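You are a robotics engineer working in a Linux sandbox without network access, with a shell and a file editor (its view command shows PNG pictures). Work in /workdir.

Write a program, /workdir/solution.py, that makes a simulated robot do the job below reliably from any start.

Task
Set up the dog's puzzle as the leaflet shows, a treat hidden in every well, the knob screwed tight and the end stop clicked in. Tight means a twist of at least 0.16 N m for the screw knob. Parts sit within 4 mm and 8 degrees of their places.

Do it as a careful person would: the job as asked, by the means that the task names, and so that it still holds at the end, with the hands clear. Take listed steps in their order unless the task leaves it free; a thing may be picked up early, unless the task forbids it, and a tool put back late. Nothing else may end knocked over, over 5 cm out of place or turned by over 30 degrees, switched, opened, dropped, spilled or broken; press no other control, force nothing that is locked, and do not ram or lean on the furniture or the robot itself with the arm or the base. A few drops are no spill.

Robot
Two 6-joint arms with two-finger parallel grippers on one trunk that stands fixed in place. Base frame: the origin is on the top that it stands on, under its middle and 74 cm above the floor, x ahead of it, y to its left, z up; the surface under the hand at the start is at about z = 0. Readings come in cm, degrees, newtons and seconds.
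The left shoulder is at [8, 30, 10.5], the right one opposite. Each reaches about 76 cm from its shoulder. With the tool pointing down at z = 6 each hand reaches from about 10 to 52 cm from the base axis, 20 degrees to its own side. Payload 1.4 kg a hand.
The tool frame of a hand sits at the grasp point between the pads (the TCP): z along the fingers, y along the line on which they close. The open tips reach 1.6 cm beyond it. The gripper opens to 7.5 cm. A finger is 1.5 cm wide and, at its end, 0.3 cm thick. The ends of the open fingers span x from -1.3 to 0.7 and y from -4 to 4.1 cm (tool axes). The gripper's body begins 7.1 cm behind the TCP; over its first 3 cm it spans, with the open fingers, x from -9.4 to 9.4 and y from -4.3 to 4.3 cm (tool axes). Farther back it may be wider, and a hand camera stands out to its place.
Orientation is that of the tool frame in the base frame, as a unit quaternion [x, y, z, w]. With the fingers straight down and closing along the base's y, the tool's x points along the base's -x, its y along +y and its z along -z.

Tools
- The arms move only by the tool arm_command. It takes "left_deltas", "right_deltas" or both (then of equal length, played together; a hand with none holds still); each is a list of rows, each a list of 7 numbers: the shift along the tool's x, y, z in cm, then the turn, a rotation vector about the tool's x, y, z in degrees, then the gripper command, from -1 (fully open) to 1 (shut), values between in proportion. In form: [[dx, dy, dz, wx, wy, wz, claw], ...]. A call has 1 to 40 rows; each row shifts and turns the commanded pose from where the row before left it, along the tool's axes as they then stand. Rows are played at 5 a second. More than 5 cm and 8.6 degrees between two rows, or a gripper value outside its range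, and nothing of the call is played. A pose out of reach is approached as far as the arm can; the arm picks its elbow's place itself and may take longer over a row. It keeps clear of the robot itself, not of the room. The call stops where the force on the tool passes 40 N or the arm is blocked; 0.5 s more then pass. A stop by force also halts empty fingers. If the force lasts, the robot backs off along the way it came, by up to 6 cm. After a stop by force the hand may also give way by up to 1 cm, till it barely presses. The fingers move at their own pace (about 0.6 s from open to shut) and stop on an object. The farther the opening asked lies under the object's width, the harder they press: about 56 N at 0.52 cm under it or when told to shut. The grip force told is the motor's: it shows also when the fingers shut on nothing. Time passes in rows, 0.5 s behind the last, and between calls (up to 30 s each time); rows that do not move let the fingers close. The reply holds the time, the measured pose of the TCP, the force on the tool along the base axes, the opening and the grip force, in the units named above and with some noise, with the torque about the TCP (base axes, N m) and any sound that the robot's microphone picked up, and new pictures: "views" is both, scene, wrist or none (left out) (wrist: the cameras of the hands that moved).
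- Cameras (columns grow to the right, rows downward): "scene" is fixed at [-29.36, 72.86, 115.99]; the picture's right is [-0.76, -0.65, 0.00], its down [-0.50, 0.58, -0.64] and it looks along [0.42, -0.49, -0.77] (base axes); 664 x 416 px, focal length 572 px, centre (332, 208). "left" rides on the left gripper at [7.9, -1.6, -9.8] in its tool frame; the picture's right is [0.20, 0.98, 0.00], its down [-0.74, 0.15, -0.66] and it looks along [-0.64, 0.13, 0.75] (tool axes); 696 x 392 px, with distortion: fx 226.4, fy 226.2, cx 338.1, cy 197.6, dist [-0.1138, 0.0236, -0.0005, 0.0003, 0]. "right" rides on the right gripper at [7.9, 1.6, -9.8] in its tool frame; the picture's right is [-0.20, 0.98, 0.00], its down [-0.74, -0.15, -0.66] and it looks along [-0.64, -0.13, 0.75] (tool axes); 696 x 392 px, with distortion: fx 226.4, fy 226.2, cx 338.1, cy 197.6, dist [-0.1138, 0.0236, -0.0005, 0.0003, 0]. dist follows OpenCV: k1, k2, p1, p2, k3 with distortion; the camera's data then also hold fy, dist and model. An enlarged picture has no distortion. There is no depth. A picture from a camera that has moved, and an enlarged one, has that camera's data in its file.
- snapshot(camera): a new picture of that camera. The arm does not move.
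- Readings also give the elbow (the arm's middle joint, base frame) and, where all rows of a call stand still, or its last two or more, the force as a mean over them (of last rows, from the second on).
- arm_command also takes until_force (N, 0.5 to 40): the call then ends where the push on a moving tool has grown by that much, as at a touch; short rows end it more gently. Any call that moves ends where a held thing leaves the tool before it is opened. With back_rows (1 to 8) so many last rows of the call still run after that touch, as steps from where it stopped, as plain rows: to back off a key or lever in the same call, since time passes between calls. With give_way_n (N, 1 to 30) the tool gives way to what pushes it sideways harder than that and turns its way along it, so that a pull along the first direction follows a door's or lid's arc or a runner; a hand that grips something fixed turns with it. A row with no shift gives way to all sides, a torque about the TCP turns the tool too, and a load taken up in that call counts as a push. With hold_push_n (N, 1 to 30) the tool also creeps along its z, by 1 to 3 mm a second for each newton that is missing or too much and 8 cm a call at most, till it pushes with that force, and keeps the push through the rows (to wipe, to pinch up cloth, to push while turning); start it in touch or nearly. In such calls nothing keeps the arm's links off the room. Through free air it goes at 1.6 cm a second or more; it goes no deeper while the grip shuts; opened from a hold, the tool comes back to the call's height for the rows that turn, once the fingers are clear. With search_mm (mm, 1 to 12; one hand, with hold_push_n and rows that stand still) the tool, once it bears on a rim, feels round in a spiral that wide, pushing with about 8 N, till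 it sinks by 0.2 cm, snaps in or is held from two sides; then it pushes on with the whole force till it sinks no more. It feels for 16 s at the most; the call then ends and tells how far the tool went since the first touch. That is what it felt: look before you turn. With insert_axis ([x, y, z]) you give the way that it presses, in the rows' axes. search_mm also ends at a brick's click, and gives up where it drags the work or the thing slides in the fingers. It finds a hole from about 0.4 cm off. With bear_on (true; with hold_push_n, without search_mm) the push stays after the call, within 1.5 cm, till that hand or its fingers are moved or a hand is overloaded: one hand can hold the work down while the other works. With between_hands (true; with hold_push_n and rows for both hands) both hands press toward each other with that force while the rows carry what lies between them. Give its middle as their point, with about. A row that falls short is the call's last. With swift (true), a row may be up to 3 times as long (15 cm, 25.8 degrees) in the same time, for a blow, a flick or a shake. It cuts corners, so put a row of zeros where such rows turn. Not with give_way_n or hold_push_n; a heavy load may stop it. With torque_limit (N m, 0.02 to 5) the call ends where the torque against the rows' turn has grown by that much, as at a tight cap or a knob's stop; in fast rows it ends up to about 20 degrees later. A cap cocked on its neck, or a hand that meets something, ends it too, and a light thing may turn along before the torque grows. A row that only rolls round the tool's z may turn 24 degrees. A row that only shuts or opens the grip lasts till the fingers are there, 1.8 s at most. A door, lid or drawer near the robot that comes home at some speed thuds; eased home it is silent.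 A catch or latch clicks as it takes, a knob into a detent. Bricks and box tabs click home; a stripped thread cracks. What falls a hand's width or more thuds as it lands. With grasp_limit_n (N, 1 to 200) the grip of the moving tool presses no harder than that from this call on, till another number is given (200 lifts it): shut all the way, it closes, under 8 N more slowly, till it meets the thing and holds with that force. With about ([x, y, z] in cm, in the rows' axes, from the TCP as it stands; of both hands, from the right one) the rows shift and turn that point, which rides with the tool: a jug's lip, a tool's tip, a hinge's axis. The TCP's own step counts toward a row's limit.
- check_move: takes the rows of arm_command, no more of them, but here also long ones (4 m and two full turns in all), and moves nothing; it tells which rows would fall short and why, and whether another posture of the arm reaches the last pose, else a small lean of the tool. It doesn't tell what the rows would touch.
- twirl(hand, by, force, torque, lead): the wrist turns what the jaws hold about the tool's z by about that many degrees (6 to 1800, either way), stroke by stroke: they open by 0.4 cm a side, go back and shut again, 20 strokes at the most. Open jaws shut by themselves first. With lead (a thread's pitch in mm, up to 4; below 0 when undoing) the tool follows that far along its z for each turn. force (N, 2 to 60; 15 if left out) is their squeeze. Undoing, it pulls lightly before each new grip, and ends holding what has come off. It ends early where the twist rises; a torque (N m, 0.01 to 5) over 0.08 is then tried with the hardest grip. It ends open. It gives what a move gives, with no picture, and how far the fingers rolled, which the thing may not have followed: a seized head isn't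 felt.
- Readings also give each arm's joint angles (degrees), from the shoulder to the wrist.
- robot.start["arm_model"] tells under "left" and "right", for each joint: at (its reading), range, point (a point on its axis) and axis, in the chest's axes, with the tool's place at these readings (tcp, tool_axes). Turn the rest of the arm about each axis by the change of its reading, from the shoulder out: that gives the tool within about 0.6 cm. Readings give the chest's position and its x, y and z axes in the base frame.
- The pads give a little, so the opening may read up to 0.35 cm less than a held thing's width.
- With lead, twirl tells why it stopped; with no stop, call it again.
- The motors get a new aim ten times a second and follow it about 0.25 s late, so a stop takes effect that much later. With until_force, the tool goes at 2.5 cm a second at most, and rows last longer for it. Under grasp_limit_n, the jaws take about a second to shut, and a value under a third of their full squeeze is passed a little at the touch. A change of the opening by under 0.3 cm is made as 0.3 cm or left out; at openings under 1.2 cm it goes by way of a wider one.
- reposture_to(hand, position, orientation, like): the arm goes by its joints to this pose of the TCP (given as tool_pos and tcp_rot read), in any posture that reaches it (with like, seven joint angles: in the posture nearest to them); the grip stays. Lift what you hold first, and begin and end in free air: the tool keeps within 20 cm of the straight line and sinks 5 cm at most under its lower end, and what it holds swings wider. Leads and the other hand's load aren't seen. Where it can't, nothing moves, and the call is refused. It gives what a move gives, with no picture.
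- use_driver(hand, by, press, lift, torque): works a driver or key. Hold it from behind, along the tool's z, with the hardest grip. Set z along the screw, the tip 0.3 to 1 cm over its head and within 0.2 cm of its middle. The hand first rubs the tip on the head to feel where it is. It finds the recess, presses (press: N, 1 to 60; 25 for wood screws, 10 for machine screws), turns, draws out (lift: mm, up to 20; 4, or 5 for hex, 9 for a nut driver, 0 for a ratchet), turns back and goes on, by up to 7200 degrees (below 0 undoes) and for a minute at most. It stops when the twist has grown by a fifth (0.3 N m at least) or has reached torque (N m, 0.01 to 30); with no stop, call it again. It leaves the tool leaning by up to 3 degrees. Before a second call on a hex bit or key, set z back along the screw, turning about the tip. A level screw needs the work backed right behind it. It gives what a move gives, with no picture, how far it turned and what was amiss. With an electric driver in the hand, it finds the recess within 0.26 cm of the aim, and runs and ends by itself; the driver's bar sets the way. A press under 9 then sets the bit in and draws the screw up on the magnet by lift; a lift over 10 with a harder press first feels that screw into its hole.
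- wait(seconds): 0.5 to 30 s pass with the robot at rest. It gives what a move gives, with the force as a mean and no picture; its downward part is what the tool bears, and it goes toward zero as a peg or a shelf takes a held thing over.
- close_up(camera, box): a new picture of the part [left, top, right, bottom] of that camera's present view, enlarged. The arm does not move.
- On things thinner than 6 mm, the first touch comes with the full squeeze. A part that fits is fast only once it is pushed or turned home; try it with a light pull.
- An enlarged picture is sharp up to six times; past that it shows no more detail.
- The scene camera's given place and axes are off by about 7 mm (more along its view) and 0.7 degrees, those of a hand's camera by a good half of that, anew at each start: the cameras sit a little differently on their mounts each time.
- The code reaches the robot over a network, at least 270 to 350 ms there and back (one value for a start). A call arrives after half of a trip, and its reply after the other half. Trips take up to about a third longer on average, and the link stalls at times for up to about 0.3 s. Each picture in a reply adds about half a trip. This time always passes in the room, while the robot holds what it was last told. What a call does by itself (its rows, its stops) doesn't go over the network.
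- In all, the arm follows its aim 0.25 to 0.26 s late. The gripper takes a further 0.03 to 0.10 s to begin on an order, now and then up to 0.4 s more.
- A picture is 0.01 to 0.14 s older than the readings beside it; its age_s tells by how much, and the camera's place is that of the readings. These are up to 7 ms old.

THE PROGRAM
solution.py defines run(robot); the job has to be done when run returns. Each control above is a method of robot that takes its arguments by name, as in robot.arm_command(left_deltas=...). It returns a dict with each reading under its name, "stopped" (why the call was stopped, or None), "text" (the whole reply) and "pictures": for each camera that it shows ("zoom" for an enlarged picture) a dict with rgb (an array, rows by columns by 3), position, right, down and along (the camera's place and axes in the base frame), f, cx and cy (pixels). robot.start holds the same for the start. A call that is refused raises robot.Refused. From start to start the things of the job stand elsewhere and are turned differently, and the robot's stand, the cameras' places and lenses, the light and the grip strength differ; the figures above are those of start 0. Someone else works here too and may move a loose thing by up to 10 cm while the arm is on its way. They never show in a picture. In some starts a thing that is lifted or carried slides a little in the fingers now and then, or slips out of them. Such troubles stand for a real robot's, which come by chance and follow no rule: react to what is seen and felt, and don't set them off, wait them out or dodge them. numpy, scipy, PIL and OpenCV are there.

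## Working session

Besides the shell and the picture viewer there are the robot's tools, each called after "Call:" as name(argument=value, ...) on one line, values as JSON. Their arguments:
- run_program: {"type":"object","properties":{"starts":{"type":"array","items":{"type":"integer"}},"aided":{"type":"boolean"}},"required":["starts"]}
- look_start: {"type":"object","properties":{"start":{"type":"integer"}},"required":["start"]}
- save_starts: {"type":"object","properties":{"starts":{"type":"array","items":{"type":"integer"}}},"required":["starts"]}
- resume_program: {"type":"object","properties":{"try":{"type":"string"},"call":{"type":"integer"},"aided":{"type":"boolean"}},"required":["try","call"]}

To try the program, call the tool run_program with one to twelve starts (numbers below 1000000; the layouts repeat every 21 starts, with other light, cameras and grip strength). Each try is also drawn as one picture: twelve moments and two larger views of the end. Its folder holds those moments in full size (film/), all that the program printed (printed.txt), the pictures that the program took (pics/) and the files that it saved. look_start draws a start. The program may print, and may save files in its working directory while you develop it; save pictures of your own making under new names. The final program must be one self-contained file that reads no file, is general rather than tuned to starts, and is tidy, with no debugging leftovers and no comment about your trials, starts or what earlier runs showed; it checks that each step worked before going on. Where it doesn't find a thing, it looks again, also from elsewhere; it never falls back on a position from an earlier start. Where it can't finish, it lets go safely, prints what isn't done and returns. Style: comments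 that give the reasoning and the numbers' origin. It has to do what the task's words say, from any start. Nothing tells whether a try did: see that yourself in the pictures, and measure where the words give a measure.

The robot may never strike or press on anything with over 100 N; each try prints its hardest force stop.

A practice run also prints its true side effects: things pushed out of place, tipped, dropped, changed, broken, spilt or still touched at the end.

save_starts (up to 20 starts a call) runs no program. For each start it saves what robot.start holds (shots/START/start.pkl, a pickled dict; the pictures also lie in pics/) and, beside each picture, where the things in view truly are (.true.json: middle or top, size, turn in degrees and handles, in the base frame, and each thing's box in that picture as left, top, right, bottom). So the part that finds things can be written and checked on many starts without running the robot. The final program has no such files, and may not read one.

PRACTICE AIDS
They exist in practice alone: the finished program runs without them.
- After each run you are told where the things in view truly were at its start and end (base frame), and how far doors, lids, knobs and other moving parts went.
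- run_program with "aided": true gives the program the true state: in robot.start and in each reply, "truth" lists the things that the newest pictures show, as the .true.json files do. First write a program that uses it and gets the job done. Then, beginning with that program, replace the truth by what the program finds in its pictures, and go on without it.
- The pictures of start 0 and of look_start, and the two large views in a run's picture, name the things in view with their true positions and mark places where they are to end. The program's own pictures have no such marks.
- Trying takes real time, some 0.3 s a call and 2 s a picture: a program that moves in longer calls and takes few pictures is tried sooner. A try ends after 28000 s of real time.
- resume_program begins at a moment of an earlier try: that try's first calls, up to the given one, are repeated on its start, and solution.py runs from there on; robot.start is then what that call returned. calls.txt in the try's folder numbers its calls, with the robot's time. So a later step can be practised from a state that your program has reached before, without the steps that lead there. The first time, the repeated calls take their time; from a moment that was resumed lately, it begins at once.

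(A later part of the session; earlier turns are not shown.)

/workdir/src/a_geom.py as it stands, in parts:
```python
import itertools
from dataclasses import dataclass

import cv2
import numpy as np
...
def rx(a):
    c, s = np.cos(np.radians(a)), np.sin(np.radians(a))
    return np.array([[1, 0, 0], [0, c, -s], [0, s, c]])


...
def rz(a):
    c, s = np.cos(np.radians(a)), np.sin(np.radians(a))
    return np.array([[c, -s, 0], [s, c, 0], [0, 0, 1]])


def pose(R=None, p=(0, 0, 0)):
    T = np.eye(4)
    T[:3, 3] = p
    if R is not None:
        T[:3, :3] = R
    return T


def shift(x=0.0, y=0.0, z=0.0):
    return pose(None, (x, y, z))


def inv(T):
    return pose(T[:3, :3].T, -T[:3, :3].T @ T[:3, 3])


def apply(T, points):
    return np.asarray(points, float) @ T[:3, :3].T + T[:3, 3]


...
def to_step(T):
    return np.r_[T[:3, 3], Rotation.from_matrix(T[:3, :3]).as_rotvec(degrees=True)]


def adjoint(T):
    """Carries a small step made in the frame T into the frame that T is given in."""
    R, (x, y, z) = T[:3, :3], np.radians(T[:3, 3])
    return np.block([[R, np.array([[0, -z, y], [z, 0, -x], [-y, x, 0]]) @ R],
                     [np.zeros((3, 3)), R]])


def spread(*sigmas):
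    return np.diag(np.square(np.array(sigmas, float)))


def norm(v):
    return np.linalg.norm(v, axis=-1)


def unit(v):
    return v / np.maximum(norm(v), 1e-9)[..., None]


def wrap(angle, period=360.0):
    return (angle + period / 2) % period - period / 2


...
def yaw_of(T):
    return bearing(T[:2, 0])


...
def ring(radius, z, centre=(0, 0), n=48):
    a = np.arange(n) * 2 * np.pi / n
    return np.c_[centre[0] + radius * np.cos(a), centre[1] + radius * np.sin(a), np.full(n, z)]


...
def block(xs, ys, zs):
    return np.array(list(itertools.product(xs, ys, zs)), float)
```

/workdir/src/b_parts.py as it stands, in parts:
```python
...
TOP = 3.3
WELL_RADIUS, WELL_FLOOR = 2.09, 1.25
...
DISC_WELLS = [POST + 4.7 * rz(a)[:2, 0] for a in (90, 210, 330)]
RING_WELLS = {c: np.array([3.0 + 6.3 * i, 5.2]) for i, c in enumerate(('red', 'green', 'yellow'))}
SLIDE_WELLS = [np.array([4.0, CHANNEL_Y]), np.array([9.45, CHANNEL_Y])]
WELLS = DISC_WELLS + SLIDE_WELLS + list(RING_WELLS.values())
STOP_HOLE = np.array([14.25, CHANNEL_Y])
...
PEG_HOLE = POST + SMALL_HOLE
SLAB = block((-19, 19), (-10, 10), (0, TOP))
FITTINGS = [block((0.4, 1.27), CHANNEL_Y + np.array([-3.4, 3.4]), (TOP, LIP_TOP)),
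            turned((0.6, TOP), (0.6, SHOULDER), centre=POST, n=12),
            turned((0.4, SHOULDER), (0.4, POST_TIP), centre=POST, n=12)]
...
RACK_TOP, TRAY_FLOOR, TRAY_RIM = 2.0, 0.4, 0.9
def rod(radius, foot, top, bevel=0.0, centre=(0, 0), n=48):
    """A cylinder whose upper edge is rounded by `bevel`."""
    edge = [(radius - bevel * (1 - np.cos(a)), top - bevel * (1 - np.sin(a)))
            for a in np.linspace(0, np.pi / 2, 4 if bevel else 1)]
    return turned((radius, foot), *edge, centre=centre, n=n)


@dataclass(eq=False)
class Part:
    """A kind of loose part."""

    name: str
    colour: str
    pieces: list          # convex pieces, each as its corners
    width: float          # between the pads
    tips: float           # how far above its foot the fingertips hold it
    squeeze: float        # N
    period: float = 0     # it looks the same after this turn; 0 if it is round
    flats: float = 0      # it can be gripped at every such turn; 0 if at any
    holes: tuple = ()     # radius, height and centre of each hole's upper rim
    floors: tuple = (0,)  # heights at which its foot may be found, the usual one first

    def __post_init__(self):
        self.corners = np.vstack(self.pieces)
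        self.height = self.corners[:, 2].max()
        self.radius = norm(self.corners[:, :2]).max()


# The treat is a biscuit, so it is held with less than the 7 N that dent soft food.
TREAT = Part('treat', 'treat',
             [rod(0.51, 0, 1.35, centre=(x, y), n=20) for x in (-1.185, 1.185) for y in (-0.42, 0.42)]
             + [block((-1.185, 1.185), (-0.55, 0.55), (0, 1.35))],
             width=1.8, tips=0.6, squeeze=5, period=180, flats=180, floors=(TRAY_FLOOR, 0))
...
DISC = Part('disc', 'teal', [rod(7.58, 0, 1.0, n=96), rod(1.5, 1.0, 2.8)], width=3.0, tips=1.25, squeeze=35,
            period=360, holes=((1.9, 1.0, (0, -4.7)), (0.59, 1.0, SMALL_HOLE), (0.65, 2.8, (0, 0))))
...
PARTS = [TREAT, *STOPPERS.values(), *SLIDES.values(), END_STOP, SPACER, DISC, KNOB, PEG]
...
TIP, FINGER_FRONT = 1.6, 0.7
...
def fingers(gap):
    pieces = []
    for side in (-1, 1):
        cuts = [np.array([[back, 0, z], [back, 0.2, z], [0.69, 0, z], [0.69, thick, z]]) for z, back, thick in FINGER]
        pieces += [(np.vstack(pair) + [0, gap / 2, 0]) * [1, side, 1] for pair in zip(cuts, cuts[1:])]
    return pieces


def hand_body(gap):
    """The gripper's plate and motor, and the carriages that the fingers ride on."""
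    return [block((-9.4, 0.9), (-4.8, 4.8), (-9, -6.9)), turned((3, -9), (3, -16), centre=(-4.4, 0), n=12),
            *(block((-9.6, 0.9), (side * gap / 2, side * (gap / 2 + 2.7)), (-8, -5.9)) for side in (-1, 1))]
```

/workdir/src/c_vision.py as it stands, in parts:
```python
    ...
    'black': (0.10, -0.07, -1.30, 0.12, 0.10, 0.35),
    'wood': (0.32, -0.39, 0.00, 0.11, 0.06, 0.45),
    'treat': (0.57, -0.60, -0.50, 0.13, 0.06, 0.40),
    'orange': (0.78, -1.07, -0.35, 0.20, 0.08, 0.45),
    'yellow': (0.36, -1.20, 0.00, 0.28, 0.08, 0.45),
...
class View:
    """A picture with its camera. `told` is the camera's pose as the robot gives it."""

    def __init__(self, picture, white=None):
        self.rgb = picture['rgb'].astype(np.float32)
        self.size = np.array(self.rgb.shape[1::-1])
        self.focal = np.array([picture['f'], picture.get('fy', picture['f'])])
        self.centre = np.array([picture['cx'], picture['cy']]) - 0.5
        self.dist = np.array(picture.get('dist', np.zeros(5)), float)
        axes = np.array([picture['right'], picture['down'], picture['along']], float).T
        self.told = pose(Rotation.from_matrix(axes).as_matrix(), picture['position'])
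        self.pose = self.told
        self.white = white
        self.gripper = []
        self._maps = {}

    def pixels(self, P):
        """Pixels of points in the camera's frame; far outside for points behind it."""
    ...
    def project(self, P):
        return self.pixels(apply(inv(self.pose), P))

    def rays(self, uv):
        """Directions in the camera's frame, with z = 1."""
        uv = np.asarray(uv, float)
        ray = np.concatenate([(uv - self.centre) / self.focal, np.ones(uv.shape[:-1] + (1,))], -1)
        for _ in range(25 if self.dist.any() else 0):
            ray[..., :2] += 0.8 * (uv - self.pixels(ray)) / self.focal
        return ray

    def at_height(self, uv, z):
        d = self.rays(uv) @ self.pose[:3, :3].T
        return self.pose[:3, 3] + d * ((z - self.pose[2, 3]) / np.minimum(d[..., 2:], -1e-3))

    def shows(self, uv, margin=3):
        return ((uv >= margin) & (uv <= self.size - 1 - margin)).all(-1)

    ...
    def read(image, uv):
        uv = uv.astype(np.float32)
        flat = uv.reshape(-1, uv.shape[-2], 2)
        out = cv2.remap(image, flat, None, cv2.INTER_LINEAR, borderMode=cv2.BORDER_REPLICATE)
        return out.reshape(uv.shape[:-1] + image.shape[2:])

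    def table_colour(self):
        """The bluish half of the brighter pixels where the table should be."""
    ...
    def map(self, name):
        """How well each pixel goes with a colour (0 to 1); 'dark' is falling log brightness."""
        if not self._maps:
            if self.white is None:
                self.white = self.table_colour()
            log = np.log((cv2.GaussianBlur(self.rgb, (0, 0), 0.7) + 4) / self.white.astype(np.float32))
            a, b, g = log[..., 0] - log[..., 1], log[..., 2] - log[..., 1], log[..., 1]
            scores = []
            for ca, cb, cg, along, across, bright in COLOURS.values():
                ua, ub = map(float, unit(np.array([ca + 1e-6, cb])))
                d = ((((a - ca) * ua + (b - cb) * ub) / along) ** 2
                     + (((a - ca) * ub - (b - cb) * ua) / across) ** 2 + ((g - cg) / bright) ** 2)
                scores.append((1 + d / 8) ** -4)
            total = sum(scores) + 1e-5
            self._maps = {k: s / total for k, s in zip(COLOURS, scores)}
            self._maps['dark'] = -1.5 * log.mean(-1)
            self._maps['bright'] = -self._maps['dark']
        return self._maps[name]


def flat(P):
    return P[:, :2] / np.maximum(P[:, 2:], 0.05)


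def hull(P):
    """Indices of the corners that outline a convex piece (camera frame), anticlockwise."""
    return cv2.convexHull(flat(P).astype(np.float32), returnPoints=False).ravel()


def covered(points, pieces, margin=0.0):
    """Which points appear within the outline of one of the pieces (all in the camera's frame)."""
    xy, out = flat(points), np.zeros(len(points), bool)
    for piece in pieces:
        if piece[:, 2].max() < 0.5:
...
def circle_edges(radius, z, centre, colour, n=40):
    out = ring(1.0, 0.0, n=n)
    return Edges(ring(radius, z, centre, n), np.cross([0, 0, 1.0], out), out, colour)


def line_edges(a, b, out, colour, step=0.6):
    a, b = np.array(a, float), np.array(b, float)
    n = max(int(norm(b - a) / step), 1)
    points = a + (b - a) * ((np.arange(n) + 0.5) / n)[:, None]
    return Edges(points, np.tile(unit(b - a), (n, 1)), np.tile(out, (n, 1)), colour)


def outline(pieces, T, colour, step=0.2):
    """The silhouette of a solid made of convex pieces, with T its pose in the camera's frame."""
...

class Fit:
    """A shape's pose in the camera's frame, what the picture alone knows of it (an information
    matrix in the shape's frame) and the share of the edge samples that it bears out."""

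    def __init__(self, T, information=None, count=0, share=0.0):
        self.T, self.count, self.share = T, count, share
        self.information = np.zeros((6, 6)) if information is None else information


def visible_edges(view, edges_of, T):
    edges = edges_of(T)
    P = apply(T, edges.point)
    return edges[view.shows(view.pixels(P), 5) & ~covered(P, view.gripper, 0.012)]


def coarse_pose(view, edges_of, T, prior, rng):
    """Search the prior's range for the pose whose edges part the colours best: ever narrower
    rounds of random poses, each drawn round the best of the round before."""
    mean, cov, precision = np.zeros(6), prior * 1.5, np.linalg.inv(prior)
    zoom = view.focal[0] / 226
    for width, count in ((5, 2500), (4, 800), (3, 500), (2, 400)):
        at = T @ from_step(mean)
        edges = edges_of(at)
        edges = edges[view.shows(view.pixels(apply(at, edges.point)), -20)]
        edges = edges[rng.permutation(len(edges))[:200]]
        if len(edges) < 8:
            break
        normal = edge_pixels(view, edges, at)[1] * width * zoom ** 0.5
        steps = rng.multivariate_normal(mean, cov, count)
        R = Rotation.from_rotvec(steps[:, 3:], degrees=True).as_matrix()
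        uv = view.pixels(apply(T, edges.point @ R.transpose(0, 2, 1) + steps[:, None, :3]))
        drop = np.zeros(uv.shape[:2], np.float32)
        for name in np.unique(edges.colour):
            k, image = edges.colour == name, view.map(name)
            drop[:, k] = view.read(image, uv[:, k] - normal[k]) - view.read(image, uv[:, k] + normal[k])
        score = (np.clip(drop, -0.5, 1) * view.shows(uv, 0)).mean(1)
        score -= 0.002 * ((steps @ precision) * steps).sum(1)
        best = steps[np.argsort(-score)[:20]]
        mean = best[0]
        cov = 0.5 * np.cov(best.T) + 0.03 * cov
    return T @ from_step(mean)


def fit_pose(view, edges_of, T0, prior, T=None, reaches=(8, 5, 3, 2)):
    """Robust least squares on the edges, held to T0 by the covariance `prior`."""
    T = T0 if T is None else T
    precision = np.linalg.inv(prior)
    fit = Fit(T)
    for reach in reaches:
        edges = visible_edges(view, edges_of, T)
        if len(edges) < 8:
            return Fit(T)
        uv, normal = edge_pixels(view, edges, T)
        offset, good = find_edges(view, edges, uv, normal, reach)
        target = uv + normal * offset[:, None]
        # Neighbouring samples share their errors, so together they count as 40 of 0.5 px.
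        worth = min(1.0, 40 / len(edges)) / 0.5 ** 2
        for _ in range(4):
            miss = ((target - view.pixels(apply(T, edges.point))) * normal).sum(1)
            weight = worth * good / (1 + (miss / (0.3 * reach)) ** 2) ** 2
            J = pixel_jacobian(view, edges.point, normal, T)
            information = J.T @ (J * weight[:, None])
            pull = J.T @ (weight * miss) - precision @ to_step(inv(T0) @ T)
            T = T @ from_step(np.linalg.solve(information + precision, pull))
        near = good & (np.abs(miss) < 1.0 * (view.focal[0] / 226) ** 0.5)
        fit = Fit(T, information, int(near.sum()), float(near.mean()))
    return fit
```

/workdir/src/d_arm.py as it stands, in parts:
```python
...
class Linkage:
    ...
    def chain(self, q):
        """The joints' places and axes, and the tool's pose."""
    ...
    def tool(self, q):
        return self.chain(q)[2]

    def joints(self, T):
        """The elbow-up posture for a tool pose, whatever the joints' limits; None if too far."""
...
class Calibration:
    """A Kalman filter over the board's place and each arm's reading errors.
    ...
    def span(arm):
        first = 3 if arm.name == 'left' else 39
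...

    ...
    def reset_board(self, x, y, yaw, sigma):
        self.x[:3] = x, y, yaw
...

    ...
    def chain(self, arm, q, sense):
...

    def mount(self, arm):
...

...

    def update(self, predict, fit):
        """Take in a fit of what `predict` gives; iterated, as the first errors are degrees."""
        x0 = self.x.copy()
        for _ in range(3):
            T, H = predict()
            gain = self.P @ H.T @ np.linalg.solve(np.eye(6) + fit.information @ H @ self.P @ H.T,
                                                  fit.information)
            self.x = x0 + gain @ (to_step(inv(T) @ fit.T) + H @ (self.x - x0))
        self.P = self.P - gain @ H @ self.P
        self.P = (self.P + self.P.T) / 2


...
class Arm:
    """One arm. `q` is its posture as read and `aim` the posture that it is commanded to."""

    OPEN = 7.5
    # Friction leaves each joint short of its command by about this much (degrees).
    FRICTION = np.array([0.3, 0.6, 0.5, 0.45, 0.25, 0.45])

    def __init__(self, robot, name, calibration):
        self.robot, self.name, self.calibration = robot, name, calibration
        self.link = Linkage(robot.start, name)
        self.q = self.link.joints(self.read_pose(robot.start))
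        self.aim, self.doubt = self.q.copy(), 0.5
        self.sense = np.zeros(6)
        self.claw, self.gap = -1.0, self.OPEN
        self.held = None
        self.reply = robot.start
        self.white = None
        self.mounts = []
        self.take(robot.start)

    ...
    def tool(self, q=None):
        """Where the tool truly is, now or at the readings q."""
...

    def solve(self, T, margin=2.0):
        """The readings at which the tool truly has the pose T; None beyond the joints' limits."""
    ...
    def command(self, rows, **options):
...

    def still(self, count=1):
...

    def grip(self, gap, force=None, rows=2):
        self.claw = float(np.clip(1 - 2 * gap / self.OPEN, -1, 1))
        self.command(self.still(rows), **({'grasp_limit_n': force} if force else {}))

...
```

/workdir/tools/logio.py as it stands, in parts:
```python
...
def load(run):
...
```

View /workdir/tmp/a.png

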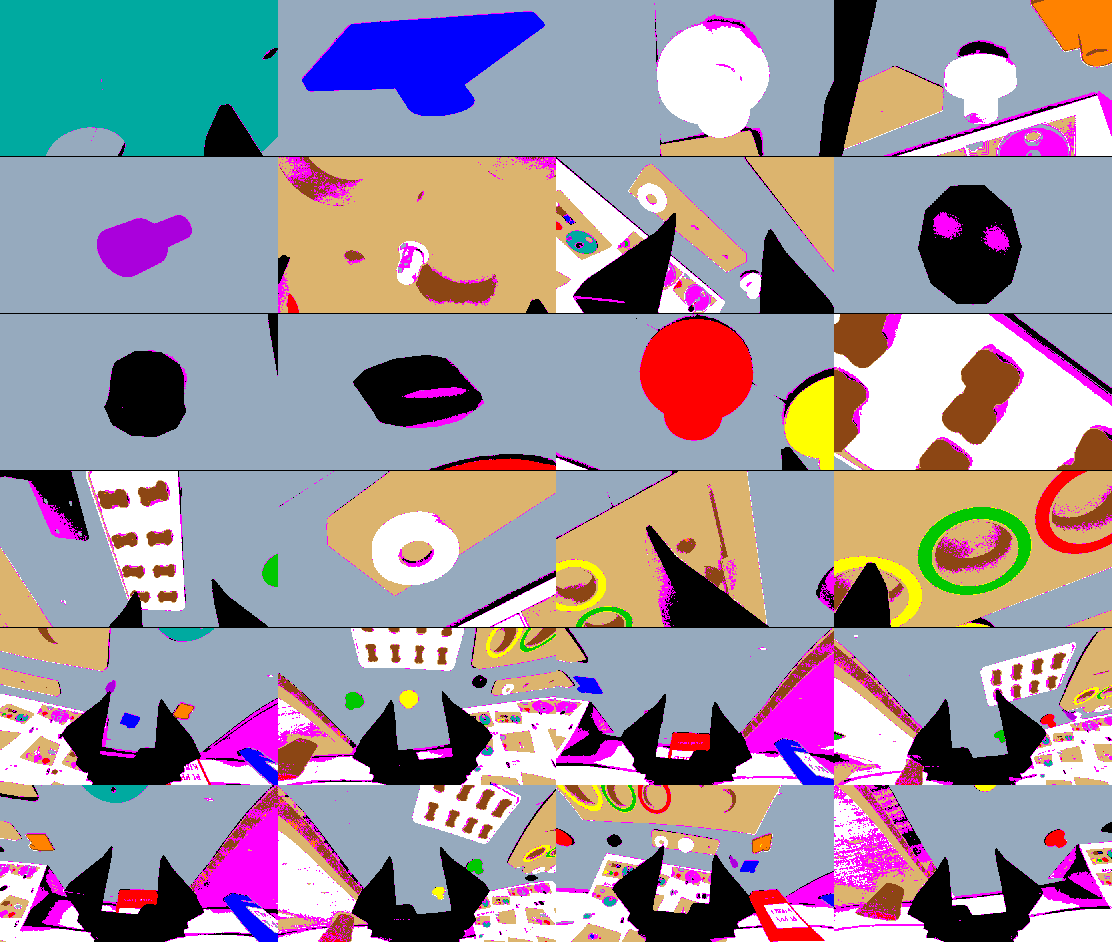

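```bash
cd /workdir && python3 - <<'E'
s=open('src/c_vision.py').read()
s=s.replace("""    'wood': (0.32, -0.39, 0.00, 0.11, 0.06, 0.45),
    'treat': (0.57, -0.60, -0.50, 0.13, 0.06, 0.40),
""","""    'wood': (0.32, -0.39, 0.00, 0.10, 0.06, 0.45),
    'shade': (0.43, -0.53, -0.75, 0.08, 0.06, 0.35),
    'treat': (0.60, -0.68, -0.45, 0.11, 0.06, 0.40),
""")
s=s.replace("""        self.gripper = []
        self._maps = {}
""","""        self.zoom = self.focal[0] / 226
        self.arm = None
        self.blocked = []
        self._maps = {}
""")
s=s.replace('''    """A picture with its camera. `told` is the camera's pose as the robot gives it."""''','''    """A picture with its camera. `told` is the camera's pose as the robot gives it, `pose` the
    best estimate; `blocked` are the pieces (camera frame) of the hand that stand in the way."""''')
s=s.replace("""            self._maps['dark'] = -1.5""","""            self._maps['wood'] += self._maps['shade']
            self._maps['dark'] = -1.5""")
s=s.replace("""        return self._maps[name]

""","""        return self._maps[name]

    @cached_property
    def free(self):
        \"\"\"The pixels that the hand leaves free, worked out for every third one.\"\"\"
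        grid = np.stack(np.meshgrid(*(np.arange(1.0, n, 3) for n in self.size)), -1)
        hidden = covered(self.rays(grid.reshape(-1, 2)), self.blocked, 0.015).reshape(grid.shape[:2])
        return cv2.resize(hidden.astype(np.uint8), tuple(self.size), interpolation=cv2.INTER_NEAREST) == 0

    def sees(self, P, margin=3):
        \"\"\"Which of these points (base frame) are in the picture and not behind the hand.\"\"\"
        uv = self.project(P)
        u, v = np.moveaxis(np.clip(uv, 0, self.size - 1).astype(int), -1, 0)
        return self.shows(uv, margin) & self.free[v, u]

""",1)
s=s.replace("""def visible_edges(view, edges_of, T):
    edges = edges_of(T)
    P = apply(T, edges.point)
    return edges[view.shows(view.pixels(P), 5) & ~covered(P, view.gripper, 0.012)]


""","")
s=s.replace("""    zoom = view.focal[0] / 226
""","").replace("width * zoom ** 0.5","width * view.zoom ** 0.5").replace("1.0 * (view.focal[0] / 226) ** 0.5","view.zoom ** 0.5")
s=s.replace("""        edges = visible_edges(view, edges_of, T)
""","""        edges = edges_of(T)
        edges = edges[view.shows(view.pixels(apply(T, edges.point)), 5)]
""")
s=s.replace("def coarse_pose(view, edges_of, T, prior, rng):","def coarse_pose(view, edges_of, T, prior):").replace("    mean, cov, precision = np.zeros(6), prior * 1.5, np.linalg.inv(prior)\n","    rng = np.random.default_rng(0)\n    mean, cov, precision = np.zeros(6), prior * 1.5, np.linalg.inv(prior)\n")
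s=s.replace("fit = Fit(T, information, int(near.sum()), float(near.mean()))","fit = Fit(T, information, int(near.sum()), float(near.mean()), len(edges))")
s=s.replace('''class Fit:
    """A shape's pose in the camera's frame, what the picture alone knows of it (an information
    matrix in the shape's frame) and the share of the edge samples that it bears out."""

    def __init__(self, T, information=None, count=0, share=0.0):
        self.T, self.count, self.share = T, count, share
        self.information = np.zeros((6, 6)) if information is None else information
''','''@dataclass
class Fit:
    """A shape's pose in the camera's frame."""

    T: np.ndarray
    information: np.ndarray = None  # what the picture alone knows of it, in the shape's frame
    count: int = 0                  # edge samples that the picture bears out
    share: float = 0.0              # their share of
    expected: int = 0               # those that should show
''')
s+='''

def part_edges(view, part, T, gap=None):
    """The edges of a part that the hand doesn't hide; `gap` is the opening that holds it."""
    edges = outline(part.pieces, T, part.colour, part.radius / 16)
    eye = inv(T)[:3, 3]
    for radius, z, centre in part.holes if eye[2] > part.height else ():
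        # Over a hole's near rim one sees what lies beneath, under its far rim its darker wall.
        rim = circle_edges(radius, z, centre, part.colour, int(20 * radius) + 12)
        rim.out = -rim.out
        through = (((eye - rim.point) * rim.out).sum(1) < 0) & (radius > z)
        rim.colour = np.where(through, part.colour, 'bright')
        taller = [apply(T, piece) for piece in part.pieces if piece[:, 2].max() > z]
        edges = edges + rim[~covered(apply(T, rim.point), taller, 0.01)]
    P = apply(T, edges.point)
    hidden = covered(P, view.blocked, 0.008)
    if gap is not None and part.colour != 'black':
        # What is held shows in front of a finger where the ray passes between the two.
        camera, held = view.mount[:3, 3], apply(view.mount, P)
        at_front = np.clip((camera[0] - FINGER_FRONT) / (camera[0] - held[:, 0]), 0, 1)
        passing = camera[1] + (held[:, 1] - camera[1]) * at_front
        hidden &= np.maximum(np.abs(passing), np.abs(held[:, 1])) > gap / 2 - 0.1
    return edges[~hidden]


def sketch(view, part, T, window):
    """A part's silhouette in a window of the picture."""
    rows, columns = window
    mask = np.zeros((rows.stop - rows.start, columns.stop - columns.start), np.uint8)
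    shapes = [(piece, 1) for piece in part.pieces]
    shapes += [(ring(0.85 * radius, z, centre, 16), 0) for radius, z, centre in part.holes if radius > z]
    for corners, value in shapes:
        uv = np.clip(view.pixels(apply(T, corners)) - [columns.start, rows.start], -2000, 2000)
        cv2.fillConvexPoly(mask, cv2.convexHull((uv * 8).astype(np.int32)), value, shift=3)
    return mask > 0


def window_round(view, uv, pad):
    low = np.clip(uv.min(0) - pad, 0, view.size - 1).astype(int)
    high = np.clip(uv.max(0) + pad, low + 1, view.size).astype(int)
    return slice(low[1], high[1]), slice(low[0], high[0])


def filled(view, part, P):
    """How much of a part's silhouette at the pose P has its colour; None if too little shows."""
    if view.sees(apply(P, part.corners)).mean() < 0.6:
        return None
    window = window_round(view, view.project(apply(P, part.corners)), 2)
    drawn = sketch(view, part, inv(view.pose) @ P, window) & view.free[window]
    return view.map(part.colour)[window][drawn].mean() if drawn.any() else None


def match_blob(view, part, blob, window, P):
    """Shift a part over the table till its silhouette lies on a blob; its pose and the overlap."""
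    corner = np.array([window[1].start, window[0].start])
    middle = apply(P, part.corners.mean(0))[2]
    want = view.at_height(np.argwhere(blob).mean(0)[::-1] + corner, middle)
    for last in (False, False, True):
        whole = sketch(view, part, inv(view.pose) @ P, window)
        drawn = whole & view.free[window]
        if not drawn.any():
            return P, 0.0
        if not last:
            P = shift(*want - view.at_height(np.argwhere(drawn).mean(0)[::-1] + corner, middle)) @ P
    showing = view.sees(apply(P, part.corners), 0).mean()
    return P, (drawn & blob).sum() / (drawn | blob).sum() * min(1.0, 0.3 + showing)
'''
open('src/c_vision.py','w').write(s)
s=open('src/a_geom.py').read()
s=s.replace("from dataclasses import dataclass\n","from dataclasses import dataclass\nfrom functools import cached_property\n")
s+='''

def between(a, b, step):
    """From a to b in even steps of at most `step` in any coordinate, without a itself."""
    n = int(np.abs(b - a).max() / step) + 1
    return [a + (b - a) * (k + 1) / n for k in range(n)]
'''
open('src/a_geom.py','w').write(s)

s=open('src/d_arm.py').read()
s=s.replace("np.array([0.3, 0.6, 0.5, 0.45, 0.25, 0.45])","np.array([0.2, 0.6, 0.3, 0.38, 0.38, 0.36])")
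s=s.replace('''    def update(self, predict, fit):''','''    def fingers_seen(self, arm):
        """The tool's pose in the camera's frame, and its steps likewise."""
        H = np.zeros((6, len(self.x)))
        H[:, self.span(arm)][:, self.MOUNT] = -adjoint(self.mount(arm))
        return inv(self.mount(arm)), H

    def surprise(self, predict, fit):
        """The squared Mahalanobis distance of a fit from what was expected."""
        T, H = predict()
        miss = to_step(inv(T) @ fit.T)
        return miss @ np.linalg.solve(np.eye(6) + fit.information @ H @ self.P @ H.T, fit.information @ miss)

    def update(self, predict, fit):''')
a=s.index("    def grip(self")
s=s[:a]+'''    def grip(self, gap, force=None):
        self.claw = self.claw_for(gap)
        self.command(self.still(2), **({'grasp_limit_n': force} if force else {}))

    def claw_for(self, gap):
        return float(np.clip(1 - 2 * gap / self.OPEN, -1, 1))

    def view(self, picture=None):
        """A picture of the hand's camera; a new one if none is given."""
        picture = picture or self.robot.snapshot(camera=self.name)['pictures'][self.name]
        view = View(picture, self.lens.white)
        view.arm, view.sense, view.gap = self, self.sense, self.gap
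        view.q = self.link.joints(view.told @ inv(self.mount))
        return self.locate(view)

    def locate(self, view):
        """Give a view the camera's true pose, as well as it is known by now."""
        view.mount = self.calibration.mount(self)
        view.pose = self.calibration.camera(self, view.q, view.sense)[0]
        view.blocked = [apply(inv(view.mount), piece) for piece in fingers(view.gap) + hand_body(view.gap)]
        return view

    def close_up(self, points, pad=12):
        """An enlarged picture of these points; past six times it would show no more."""
        uv = self.lens.pixels(apply(inv(self.tool() @ self.calibration.mount(self)), points))
        size = self.lens.size
        half = size / 2 * np.clip(((np.ptp(uv, axis=0) + 2 * pad) / size).max(), 1 / 6, 0.9)
        middle = np.clip((uv.min(0) + uv.max(0)) / 2, half, size - 1 - half)
        box = [int(round(v)) for v in (*middle - half, *middle + half)]
        return self.view(self.robot.close_up(camera=self.name, box=box)['pictures']['zoom'])

    def find_fingers(self, view):
        """Learn how the camera sits on its mount from the outline of the fingers."""
        def edges_of(T):
            edges = outline(fingers(view.gap), T, 'dark', 0.1)
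            return edges[edges.point[:, 2] > -4]

        T, H = self.calibration.fingers_seen(self)
        prior = H @ self.calibration.P @ H.T + spread(*[0.03] * 6)
        fit = fit_pose(view, edges_of, T, prior, coarse_pose(view, edges_of, T, prior))
        if fit.share > 0.6:
            # The wedge is only modelled to about 0.03 cm and 0.4 degrees.
            doubt = spread(0.03, 0.02, 0.03, 0.4, 0.4, 0.4)
            fit.information = np.linalg.solve(np.eye(6) + fit.information @ doubt, fit.information)
            self.calibration.update(lambda: self.calibration.fingers_seen(self), fit)
        return fit.share > 0.6

    def skin(self, q, gap):
        """Points on the fingers, on the rest of the hand, and on the wrist and forearm."""
        places, axes, T = self.calibration.chain(self, q, self.sense)
        tips, body = hand_skin(round(gap, 1), round(self.mount[1, 3], 1))
        # The wrist's yaw motor sticks out 10.5 cm ahead; it and the forearm are 7 cm thick.
        spine = np.array(between(places[4] + 9 * axes[4], places[4], 2) + between(places[3], places[2], 3))
        links = (spine[:, None] + 3.5 * np.array([axes[3], -axes[3], [0, 0, -1]])).reshape(-1, 3)
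        nose = places[4] + 10.5 * axes[4] + 3.5 * np.array([axes[3], -axes[3], T[:3, 2]])
        return apply(T, tips), apply(T, body), np.vstack([links, nose])


@cache
def hand_skin(gap, camera_y):
    def lines(corners, step):
        return [p for a, b in itertools.combinations(corners, 2) for p in [a] + between(a, b, step)]

    def thinned(points, step):
        points = np.array(points)
        return points[np.unique(np.round(points / step), axis=0, return_index=True)[1]]

    tips = [p for piece in fingers(gap) for p in lines(piece, 0.4)]
    # The camera is a 2.4 cm cube on a stalk that comes from the wrist.
    camera = np.array([8.6, camera_y, -10.7])
    body = [p for piece in hand_body(gap) for p in lines(piece, 1.0)]
    body += lines(camera + block(*[(-1.5, 1.5)] * 3), 1.0) + between(camera, np.array([-1.0, 0, -15]), 1.0)
    return np.vstack([thinned(tips, 0.5), *fingers(gap)]), thinned(body, 1.4)
'''
s=s.replace("        self.white = None\n","        self.lens = View(robot.start['pictures'][name])\n        self.lens.white = self.lens.table_colour()\n")
open('src/d_arm.py','w').write(s)
s=open('src/a_geom.py').read()
s=s.replace("import cached_property","import cache, cached_property")
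open('src/a_geom.py','w').write(s)
E
cat > src/e_world.py <<'E'


# ---------------------------------------------------------------------------
# What is where: the board, the loose parts, and what the hands must keep clear of.
# ---------------------------------------------------------------------------

@dataclass(eq=False)
class Thing:
    """A part that was seen: where, how well its shape matched, and from how far."""

    part: Part
    pose: np.ndarray
    quality: float = 1.0
    distance: float = 0.0

    @property
    def middle(self):
        return apply(self.pose, [0, 0, self.part.height / 2])

    def pieces(self, T=np.eye(4)):
        return [apply(T @ self.pose, piece) for piece in self.part.pieces]


def board_features():
    edges = circle_edges(0.78, TOP, STOP_HOLE, 'dark', 20) + circle_edges(0.54, TOP, PEG_HOLE, 'dark', 16)
    for well in DISC_WELLS + SLIDE_WELLS:
        edges += circle_edges(WELL_RADIUS, TOP, well, 'dark')
    for colour, well in RING_WELLS.items():
        edges += circle_edges(2.94, TOP + 0.02, well, colour)
    for s in (-1, 1):
        edges += line_edges((-19, 10 * s, TOP), (19, 10 * s, TOP), (0, s, 0), 'wood')
        edges += line_edges((19 * s, -10, TOP), (19 * s, 10, TOP), (s, 0, 0), 'wood')
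    return edges


class Grid:
    """Square cells over the table; the first index goes with x."""

    LOW, HIGH = np.array([-20.0, -90.0]), np.array([80.0, 90.0])

    def __init__(self, cell):
        self.cell = cell
        self.shape = tuple(np.round((self.HIGH - self.LOW) / cell).astype(int))
        x, y = np.meshgrid(*(low + cell * np.arange(n) for low, n in zip(self.LOW, self.shape)), indexing='ij')
        self.points = np.stack([x, y, 0 * x], -1)

    def index(self, P):
        k = np.clip(np.round((P[..., :2] - self.LOW) / self.cell).astype(int), 0, np.array(self.shape) - 1)
        return k[..., 0], k[..., 1]

    def paint(self, image, corners, value):
        corners = np.round(8 * (corners[:, 1::-1] - self.LOW[::-1]) / self.cell).astype(np.int32)
        cv2.fillConvexPoly(image, cv2.convexHull(corners), float(value), shift=3)

    def disc(self, radius):
        k = np.arange(-round(radius / self.cell), round(radius / self.cell) + 1)
        return (np.hypot(*np.meshgrid(k, k)) <= k[-1] + 0.3).astype(np.uint8)

    def opened(self, mask, radius):
        return cv2.morphologyEx(mask.astype(np.uint8), cv2.MORPH_OPEN, self.disc(radius))


COARSE, FINE = Grid(0.5), Grid(0.25)


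class Heights:
    """How high things stand over the table, with their outlines widened by each margin."""

    MARGINS = (0.25, 0.6, 1.2, 2.0)

    def __init__(self, heights):
        self.widened = [cv2.dilate(heights, FINE.disc(margin)) for margin in self.MARGINS]

    def room(self, points, level):
        return (points[:, 2] - self.widened[level][FINE.index(points)]).min()


class World:
    FEATURES = board_features()

    def __init__(self):
        self.calibration = Calibration()
        self.loose = []    # things in the base frame
        self.placed = []   # things in the board's frame
        # For each cell of the table: was it ever seen bare, and what covers it in the best view?
        self.bare = np.zeros(COARSE.shape, bool)
        self.cover = {name: np.zeros(COARSE.shape, bool) for name in ('wood', 'white', 'red')}
        self.seen_from = np.full(COARSE.shape, np.inf)

    @property
    def board(self):
        return self.calibration.board

    def board_edges(self, view, T, held=None):
        """The board's edges that show: on its far sides, and behind nothing."""
        edges = self.FEATURES
        near_side = ((inv(T)[:3, 3] - edges.point) * edges.out).sum(1) > -0.5
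        edges = edges[~((edges.colour == 'wood') & near_side)]
        pieces = [apply(T, piece) for piece in FITTINGS] + view.blocked
        pieces += [piece for thing in self.placed if thing.part is not TREAT for piece in thing.pieces(T)]
        pieces += held.pieces(inv(view.mount)) if held else []
        return edges[~covered(apply(T, edges.point), pieces, 0.01)]

    def search_board(self, view, doubt):
        """Look for a wooden rectangle amid table, then tell its ends apart by the wells. `doubt` is
        how far off (cm) the view's own pose may put it."""
        points = COARSE.points[::2, ::2] + [0, 0, TOP]
        uv = view.project(points)
        evidence = (view.read(view.map('wood'), uv) - view.read(view.map('table'), uv)) * view.sees(points)
        x, y = np.meshgrid(np.arange(-25.0, 26), np.arange(-25.0, 26), indexing='ij')
        best = (-np.inf,)
        for yaw in range(0, 180, 4):
            outside = (np.abs(np.stack([x, y], -1) @ rz(yaw)[:2, :2]) - [19, 10]).max(-1)
            kernel = np.where(outside < 0, 1.0, -1.5 * ((outside > 1) & (outside < 4)))
            score = cv2.filter2D(evidence, -1, kernel, borderType=cv2.BORDER_CONSTANT)
            score[(np.abs(points[..., :2] - [30, 0]) > [22, 45]).any(-1)] = -np.inf
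            best = max(best, (score.max(), yaw, *points.reshape(-1, 3)[score.argmax(), :2]))
        prior = spread(doubt, doubt, 0.3 * doubt, doubt, doubt, 4)
        fits = []
        for yaw in (best[1], best[1] - 180):
            T = inv(view.pose) @ pose(rz(yaw), [*best[2:], 0])
            edges_of = partial(self.board_edges, view, held=view.arm and view.arm.held)
            fits.append(fit_pose(view, edges_of, T, prior, coarse_pose(view, edges_of, T, prior)))
        worse, fit = sorted(fits, key=lambda f: f.count)
        if fit.count < 70 or fit.share < 0.4 or fit.count < 1.3 * worse.count:
            return False
        middle = view.at_height(view.pixels(apply(fit.T, [0, 0, TOP])), TOP)
        self.calibration.reset_board(*middle[:2], yaw_of(view.pose @ fit.T), doubt)
        return True

    def see_board(self, view):
        """Fit the board in a hand's picture and learn from it. True if it was seen, False if it
        isn't where it should be, None if too little of it would show."""
        arm, calibration = view.arm, self.calibration
        predict = partial(calibration.board_seen, arm, view.q, view.sense)
        edges_of = partial(self.board_edges, view, held=arm.held)
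        T, H = predict()
        prior = 2 * H @ calibration.P @ H.T + spread(0.1, 0.1, 0.02, 0.05, 0.05, 0.2)
        fit = fit_pose(view, edges_of, T, prior, reaches=(5, 3, 2))
        if fit.expected < 70:
            return None
        if fit.share < 0.75:
            prior += spread(0.5, 0.5, 0, 0, 0, 1)
            fit = fit_pose(view, edges_of, T, prior, coarse_pose(view, edges_of, T, prior))
        if fit.share < 0.6 or fit.count < 45:
            return False
        if calibration.surprise(predict, fit) > 40:
            calibration.P[:3, :3] += spread(0.3, 0.3, 1)   # it has been nudged
        calibration.update(predict, fit)
        arm.locate(view)
        return True

    def on_board(self, point):
        return (np.abs(apply(inv(self.board), point)[:2]) < [19, 10]).all()

    def note_table(self, view):
        distance = norm(COARSE.points - view.pose[:3, 3])
        uv = view.project(COARSE.points)
        seen = view.sees(COARSE.points) & (distance < 3.2 * view.pose[2, 3])
        self.bare |= seen & (view.read(view.map('table'), uv) > 0.6)
        better = seen & (distance / view.pose[2, 3] < self.seen_from)
        self.seen_from[better] = distance[better] / view.pose[2, 3]
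        for name, mask in self.cover.items():
            mask[better] = view.read(view.map(name), uv)[better] > 0.5

    def tall(self):
        """The leaflet, the kibble box and whatever else stands at the back: wide stretches where
        the table has never been seen and that reach to its far edge."""
        mask = (~self.bare & (COARSE.points[..., 0] > 38)).astype(np.uint8)
        COARSE.paint(mask, apply(self.board, SLAB * 1.1), 0)
        for thing in self.loose:
            if thing.quality > 0.75 and thing.part in (TREAT, DISC):
                COARSE.paint(mask, ring(thing.part.radius + 3, 0, thing.middle), 0)
        labels = cv2.connectedComponents(COARSE.opened(mask, 3.5))[1]
        core = np.isin(labels, labels[-1]) & (labels > 0)
        # Opening has rounded off the corners.
        return (cv2.dilate(core.astype(np.uint8), COARSE.disc(1.5)) & mask) > 0

    def sightings(self, view, parts):
        """Every blob of the picture that has the colour and the shape of one of these parts."""
        found = []
        for colour in {part.colour for part in parts}:
            mask = ((view.map(colour) > 0.45) & view.free).astype(np.uint8)
            count, labels, boxes, centres = cv2.connectedComponentsWithStats(mask)
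            for k in range(1, count):
                corners = np.array([boxes[k, :2], boxes[k, :2] + boxes[k, 2:4]])
                if boxes[k, 4] < 20:
                    continue
                window = window_round(view, corners, 3 + 0.5 * boxes[k, 2:4].max())
                matches = [self.match(view, part, labels[window] == k, window, centres[k])
                           for part in parts if part.colour == colour]
                best = max(matches, key=lambda thing: thing.quality if thing else 0)
                if best and best.quality > 0.55:
                    found.append(best)
        return found

    def match(self, view, part, blob, window, centre):
        """The pose in which a part covers a blob best, or None if the size is all wrong."""
        floors = part.floors
        if self.on_board(view.at_height(centre, TOP + 0.3)):
            floors = (TOP, *floors)
        distance = norm(view.at_height(centre, floors[0] + 1) - view.pose[:3, 3])
        best = None
        for rest, liking in part.rests:
            if liking < 1 and (distance > 45 or (best and best.quality > 0.8)):
                break
            for floor in floors:
                P = shift(z=floor) @ rest
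                P = shift(*view.at_height(centre, floor + 1)[:2] - apply(P, [0, 0, part.height / 2])[:2]) @ P
                drawn = sketch(view, part, inv(view.pose) @ P, window).sum()
                if not (0.3 * drawn < blob.sum() < 2 * drawn and -15 < P[0, 3] < 72 and abs(P[1, 3]) < 85):
                    continue
                middle = shift(*apply(P, [0, 0, part.height / 2]))
                period = part.period if liking == 1 else 360
                for yaw in np.linspace(0, period, int(period / 12) or 1, endpoint=False):
                    Q, quality = match_blob(view, part, blob, window, middle @ pose(rz(yaw)) @ inv(middle) @ P)
                    quality *= liking * (1 if floor == floors[0] else 0.96)
                    if not best or quality > best.quality:
                        best = Thing(part, Q, quality, distance / view.zoom)
        return best

    def notice(self, view, parts):
        """Bring the list of loose things up to date with a picture."""
        self.note_table(view)
        found = self.sightings(view, parts)
        for old in [thing for thing in self.loose if thing.part in parts]:
            sight = view.pose[:3, 3] - old.middle
            again = [new for new in found if new.part.colour == old.part.colour
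                     and norm(np.cross(new.middle - old.middle, unit(sight))) < 1.5 + 0.3 * old.part.radius]
            for new in again[:1]:
                if new.quality + 0.003 * (old.distance - new.distance) > old.quality - 0.1:
                    self.loose.remove(old)
                else:
                    found.remove(new)
            # From steeply above nothing hides it: if its colour isn't there, it has gone.
            if not again and unit(sight)[2] > 0.65 and norm(sight) < 60:
                colour = filled(view, old.part, old.pose)
                if colour is not None and colour < 0.15:
                    self.loose.remove(old)
        tall = self.tall()
        home = [thing.middle for thing in self.placed]
        for new in found:
            local = apply(inv(self.board), new.middle)
            in_well = new.part is TREAT and min(norm(local[:2] - well) for well in WELLS) < WELL_RADIUS
            known = any(norm(local - middle) < 1.5 for middle in home)
            if not (in_well or known or tall[COARSE.index(new.middle)]):
                self.loose.append(new)

    def likeliest(self, part):
        """The things that may be this part, best first. Pictures on the leaflet match badly
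        unless seen from afar, so near sightings count for more."""
        tall = self.tall()
        things = [t for t in self.loose if t.part is part and not tall[COARSE.index(t.middle)]]
        return sorted(things, key=lambda thing: 0.002 * thing.distance - thing.quality)

    def heights(self, idle, without=None):
        """The height map for one arm, while the arm `idle` stands still."""
        tall, hidden = self.tall(), ~self.bare
        # The leaflet leans back by over 20 degrees; the red box stands straight.
        heights = np.minimum(np.cumsum(tall, 0) * COARSE.cell * 2.6 + 1, 40) * tall
        heights[tall & (cv2.dilate(COARSE.opened(self.cover['red'] & hidden, 1), COARSE.disc(3)) > 0)] = 40
        for name, width, height in (('white', 1.5, TRAY_RIM), ('wood', 1.0, RACK_TOP)):
            mask = hidden & self.cover[name]
            if name == 'white':
                mask = cv2.morphologyEx(mask.astype(np.uint8), cv2.MORPH_CLOSE, COARSE.disc(1.5)) & hidden
            heights = np.maximum(heights, height * COARSE.opened(mask, width))
        heights = cv2.resize(heights.astype(np.float32), FINE.shape[::-1], interpolation=cv2.INTER_NEAREST)
        if without:
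            under = np.zeros_like(heights)
            FINE.paint(under, ring(without.part.radius + 1, 0, without.middle), 1)
            foot = apply(without.pose, without.part.corners)[:, 2].min()
            heights[under > 0] = np.minimum(heights[under > 0], max(foot, 0))
        pieces = [apply(self.board, piece) for piece in [SLAB, *FITTINGS]] + MAST
        pieces += [piece for thing in self.placed for piece in thing.pieces(self.board)]
        pieces += [piece for thing in self.loose if thing is not without and thing.quality > 0.62
                   for piece in thing.pieces()]
        pieces.append(np.vstack([*idle.skin(idle.q, idle.gap), ring(6.5, 45, idle.link.base)]))
        stack = np.zeros_like(heights)
        for piece in sorted(pieces, key=lambda piece: piece[:, 2].max()):
            FINE.paint(stack, piece, piece[:, 2].max())
        return Heights(np.maximum(heights, stack))
E
cat >> src/b_parts.py <<'E'


# The mast between the arms: a round foot, a joint, and a pole that leans back by 20 degrees.
MAST = [rod(5.4, 0, 4), rod(4.2, 4, 10.5)]
MAST += [np.vstack([ring(2.6, z + 5, (0.5 - 0.33 * (z - 11), 0)), ring(2.6, z + 5, (-15, 0))])
         for z in range(10, 45, 5)]
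E
python3 - <<'E'
s=open('/workdir/src/a_geom.py').read()
s=s.replace("import cache, cached_property","import cache, cached_property, partial")
open('/workdir/src/a_geom.py','w').write(s)
s=open('/workdir/src/b_parts.py').read()
s=s.replace("""the usual one first

""","""the usual one first
    tumbles: tuple = ()   # turns about x at which it comes to rest after a fall

""")
s=s.replace("""        self.radius = norm(self.corners[:, :2]).max()
""","""        self.radius = norm(self.corners[:, :2]).max()
        # The poses in which it may lie on a floor, and how readily each is believed.
        self.rests = [(np.eye(4), 1.0)]
        self.rests += [(pose(rx(a), [0, 0, -(self.corners @ rx(a)[2]).min()]), 0.92) for a in self.tumbles]
""")
open('/workdir/src/b_parts.py','w').write(s)
E
cat > tmp/t_det.py <<'E'
import sys,time,json; sys.path.insert(0,'/workdir/tools')
from dev import *
ims=[]
for st in range(20):
    D=pickle.load(open(f'/workdir/shots/{st}/start.pkl','rb')); W=World()
    tr=[t for c in('scene','left','right') for t in json.load(open(f'/workdir/shots/{st}/pics/000_{c}.true.json'))['things']]
    b=[t for t in tr if 'board' in t['name']][0]
    v=View(D['pictures']['scene']); t0=time.time(); ok=W.search_board(v,1.5); t1=time.time()
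    e=W.calibration.x[:3]-[*b['centre'][:2],b['yaw']]; e[2]=wrap(e[2])
    F=W.sightings(v,PARTS); t2=time.time(); out=[]
    for f in F:
        d=[norm(f.middle[:2]-t['centre'][:2]) for t in tr if f.part.name.split()[-1] in t['name'] and 'centre' in t]
        out.append(f"{f.part.colour[:3]}{'' if d and min(d)<4.5 else '?'}{f.quality*100:.0f}")
    print(st,ok,e.round(1),'%.1f %.1f'%(t1-t0,t2-t1),' '.join(sorted(out)))
E
python3 tmp/t_det.py
```

```text
0 True [ 2.9 -0.3 -0.5] 0.4 0.1 bla?81 blu61 gre91 ora64 pur?76 red56 tea99 whi69 whi?80 yel67
1 True [-1.3  0.6  0.6] 0.3 0.3 bla?75 blu62 pur?72 red64 tea70 whi63 whi?82 yel86
2 True [-0.4 -0.8 -0.3] 0.4 0.2 bla?56 blu89 gre57 ora64 pur?70 red88 tea96 whi?85 yel69
3 True [-1.1 -1.2 -0.8] 0.4 0.1 bla?68 blu61 gre83 pur?58 red84 whi?83
4 False [-22.4  20.3  89. ] 0.4 0.1 bla?73 gre77 pur?68 red82 yel72
5 True [ 1.1 -0.2  0.8] 0.4 0.1 bla?77 blu87 gre91 ora58 pur?73 red92 tea96 whi?75 yel75
6 True [-3.7  0.7 -0.6] 0.3 0.1 blu80 tea91 whi?70
7 True [-0.5  1.3  0.5] 0.3 0.1 bla?56 bla?75 blu87 gre90 ora60 pur?76 red90 tea90 whi72 whi?68 whi?80 yel79
8 True [1.9 1.5 1.4] 0.3 0.1 bla?67 gre80 ora57 red77 whi?58
9 True [-0.4  2.6  0.7] 0.3 0.3 bla?83 blu82 gre94 pur?64 red93 tea96 whi?68 whi?71
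10 True [-2.1 -0.9 -1.1] 0.3 0.1 bla?73 blu84 gre86 ora61 pur?82 red83 tea96 whi60 whi?55 whi?66
11 True [-0.1 -1.8 -1.3] 0.4 0.2 blu85 gre93 pur?70 red92 tea93 whi?72 yel87
12 True [0.1 0.5 0.8] 0.4 0.2 bla?62 bla?63 bla?79 blu89 gre89 pur?74 red95 tea97 whi65 whi?81 yel85
13 True [-0.1 -1.7 -0.5] 0.4 0.1 blu83 pur67 red91 tea92 whi76 whi?59 whi?60 whi?70 yel78
14 True [-0.1 -0.8 -0.8] 0.3 0.1 bla?60 bla?67 bla?78 blu78 gre92 pur62 red89 tea87 yel85
15 True [-0.1 -1.   0. ] 0.4 0.1 bla?65 blu86 ora64 pur?72 red69 tea94 whi73 yel75
16 True [0.1 0.4 0.3] 0.4 0.3 bla?76 gre94 pur?63 red95 whi65 yel80
17 True [-1.1 -0.2 -0.3] 0.4 0.1 bla?63 bla?69 blu87 gre86 red87 tea96 whi?84 yel72
18 False [-24.6  20.   93. ] 0.4 0.3 bla?85 blu57 gre96 pur?74 red96 tea88 whi68 whi?69 yel87
19 True [-0.7 -0.8 -0.4] 0.4 0.2 bla?70 bla?73 blu83 gre66 red78 tea95 whi?82 yel58
```

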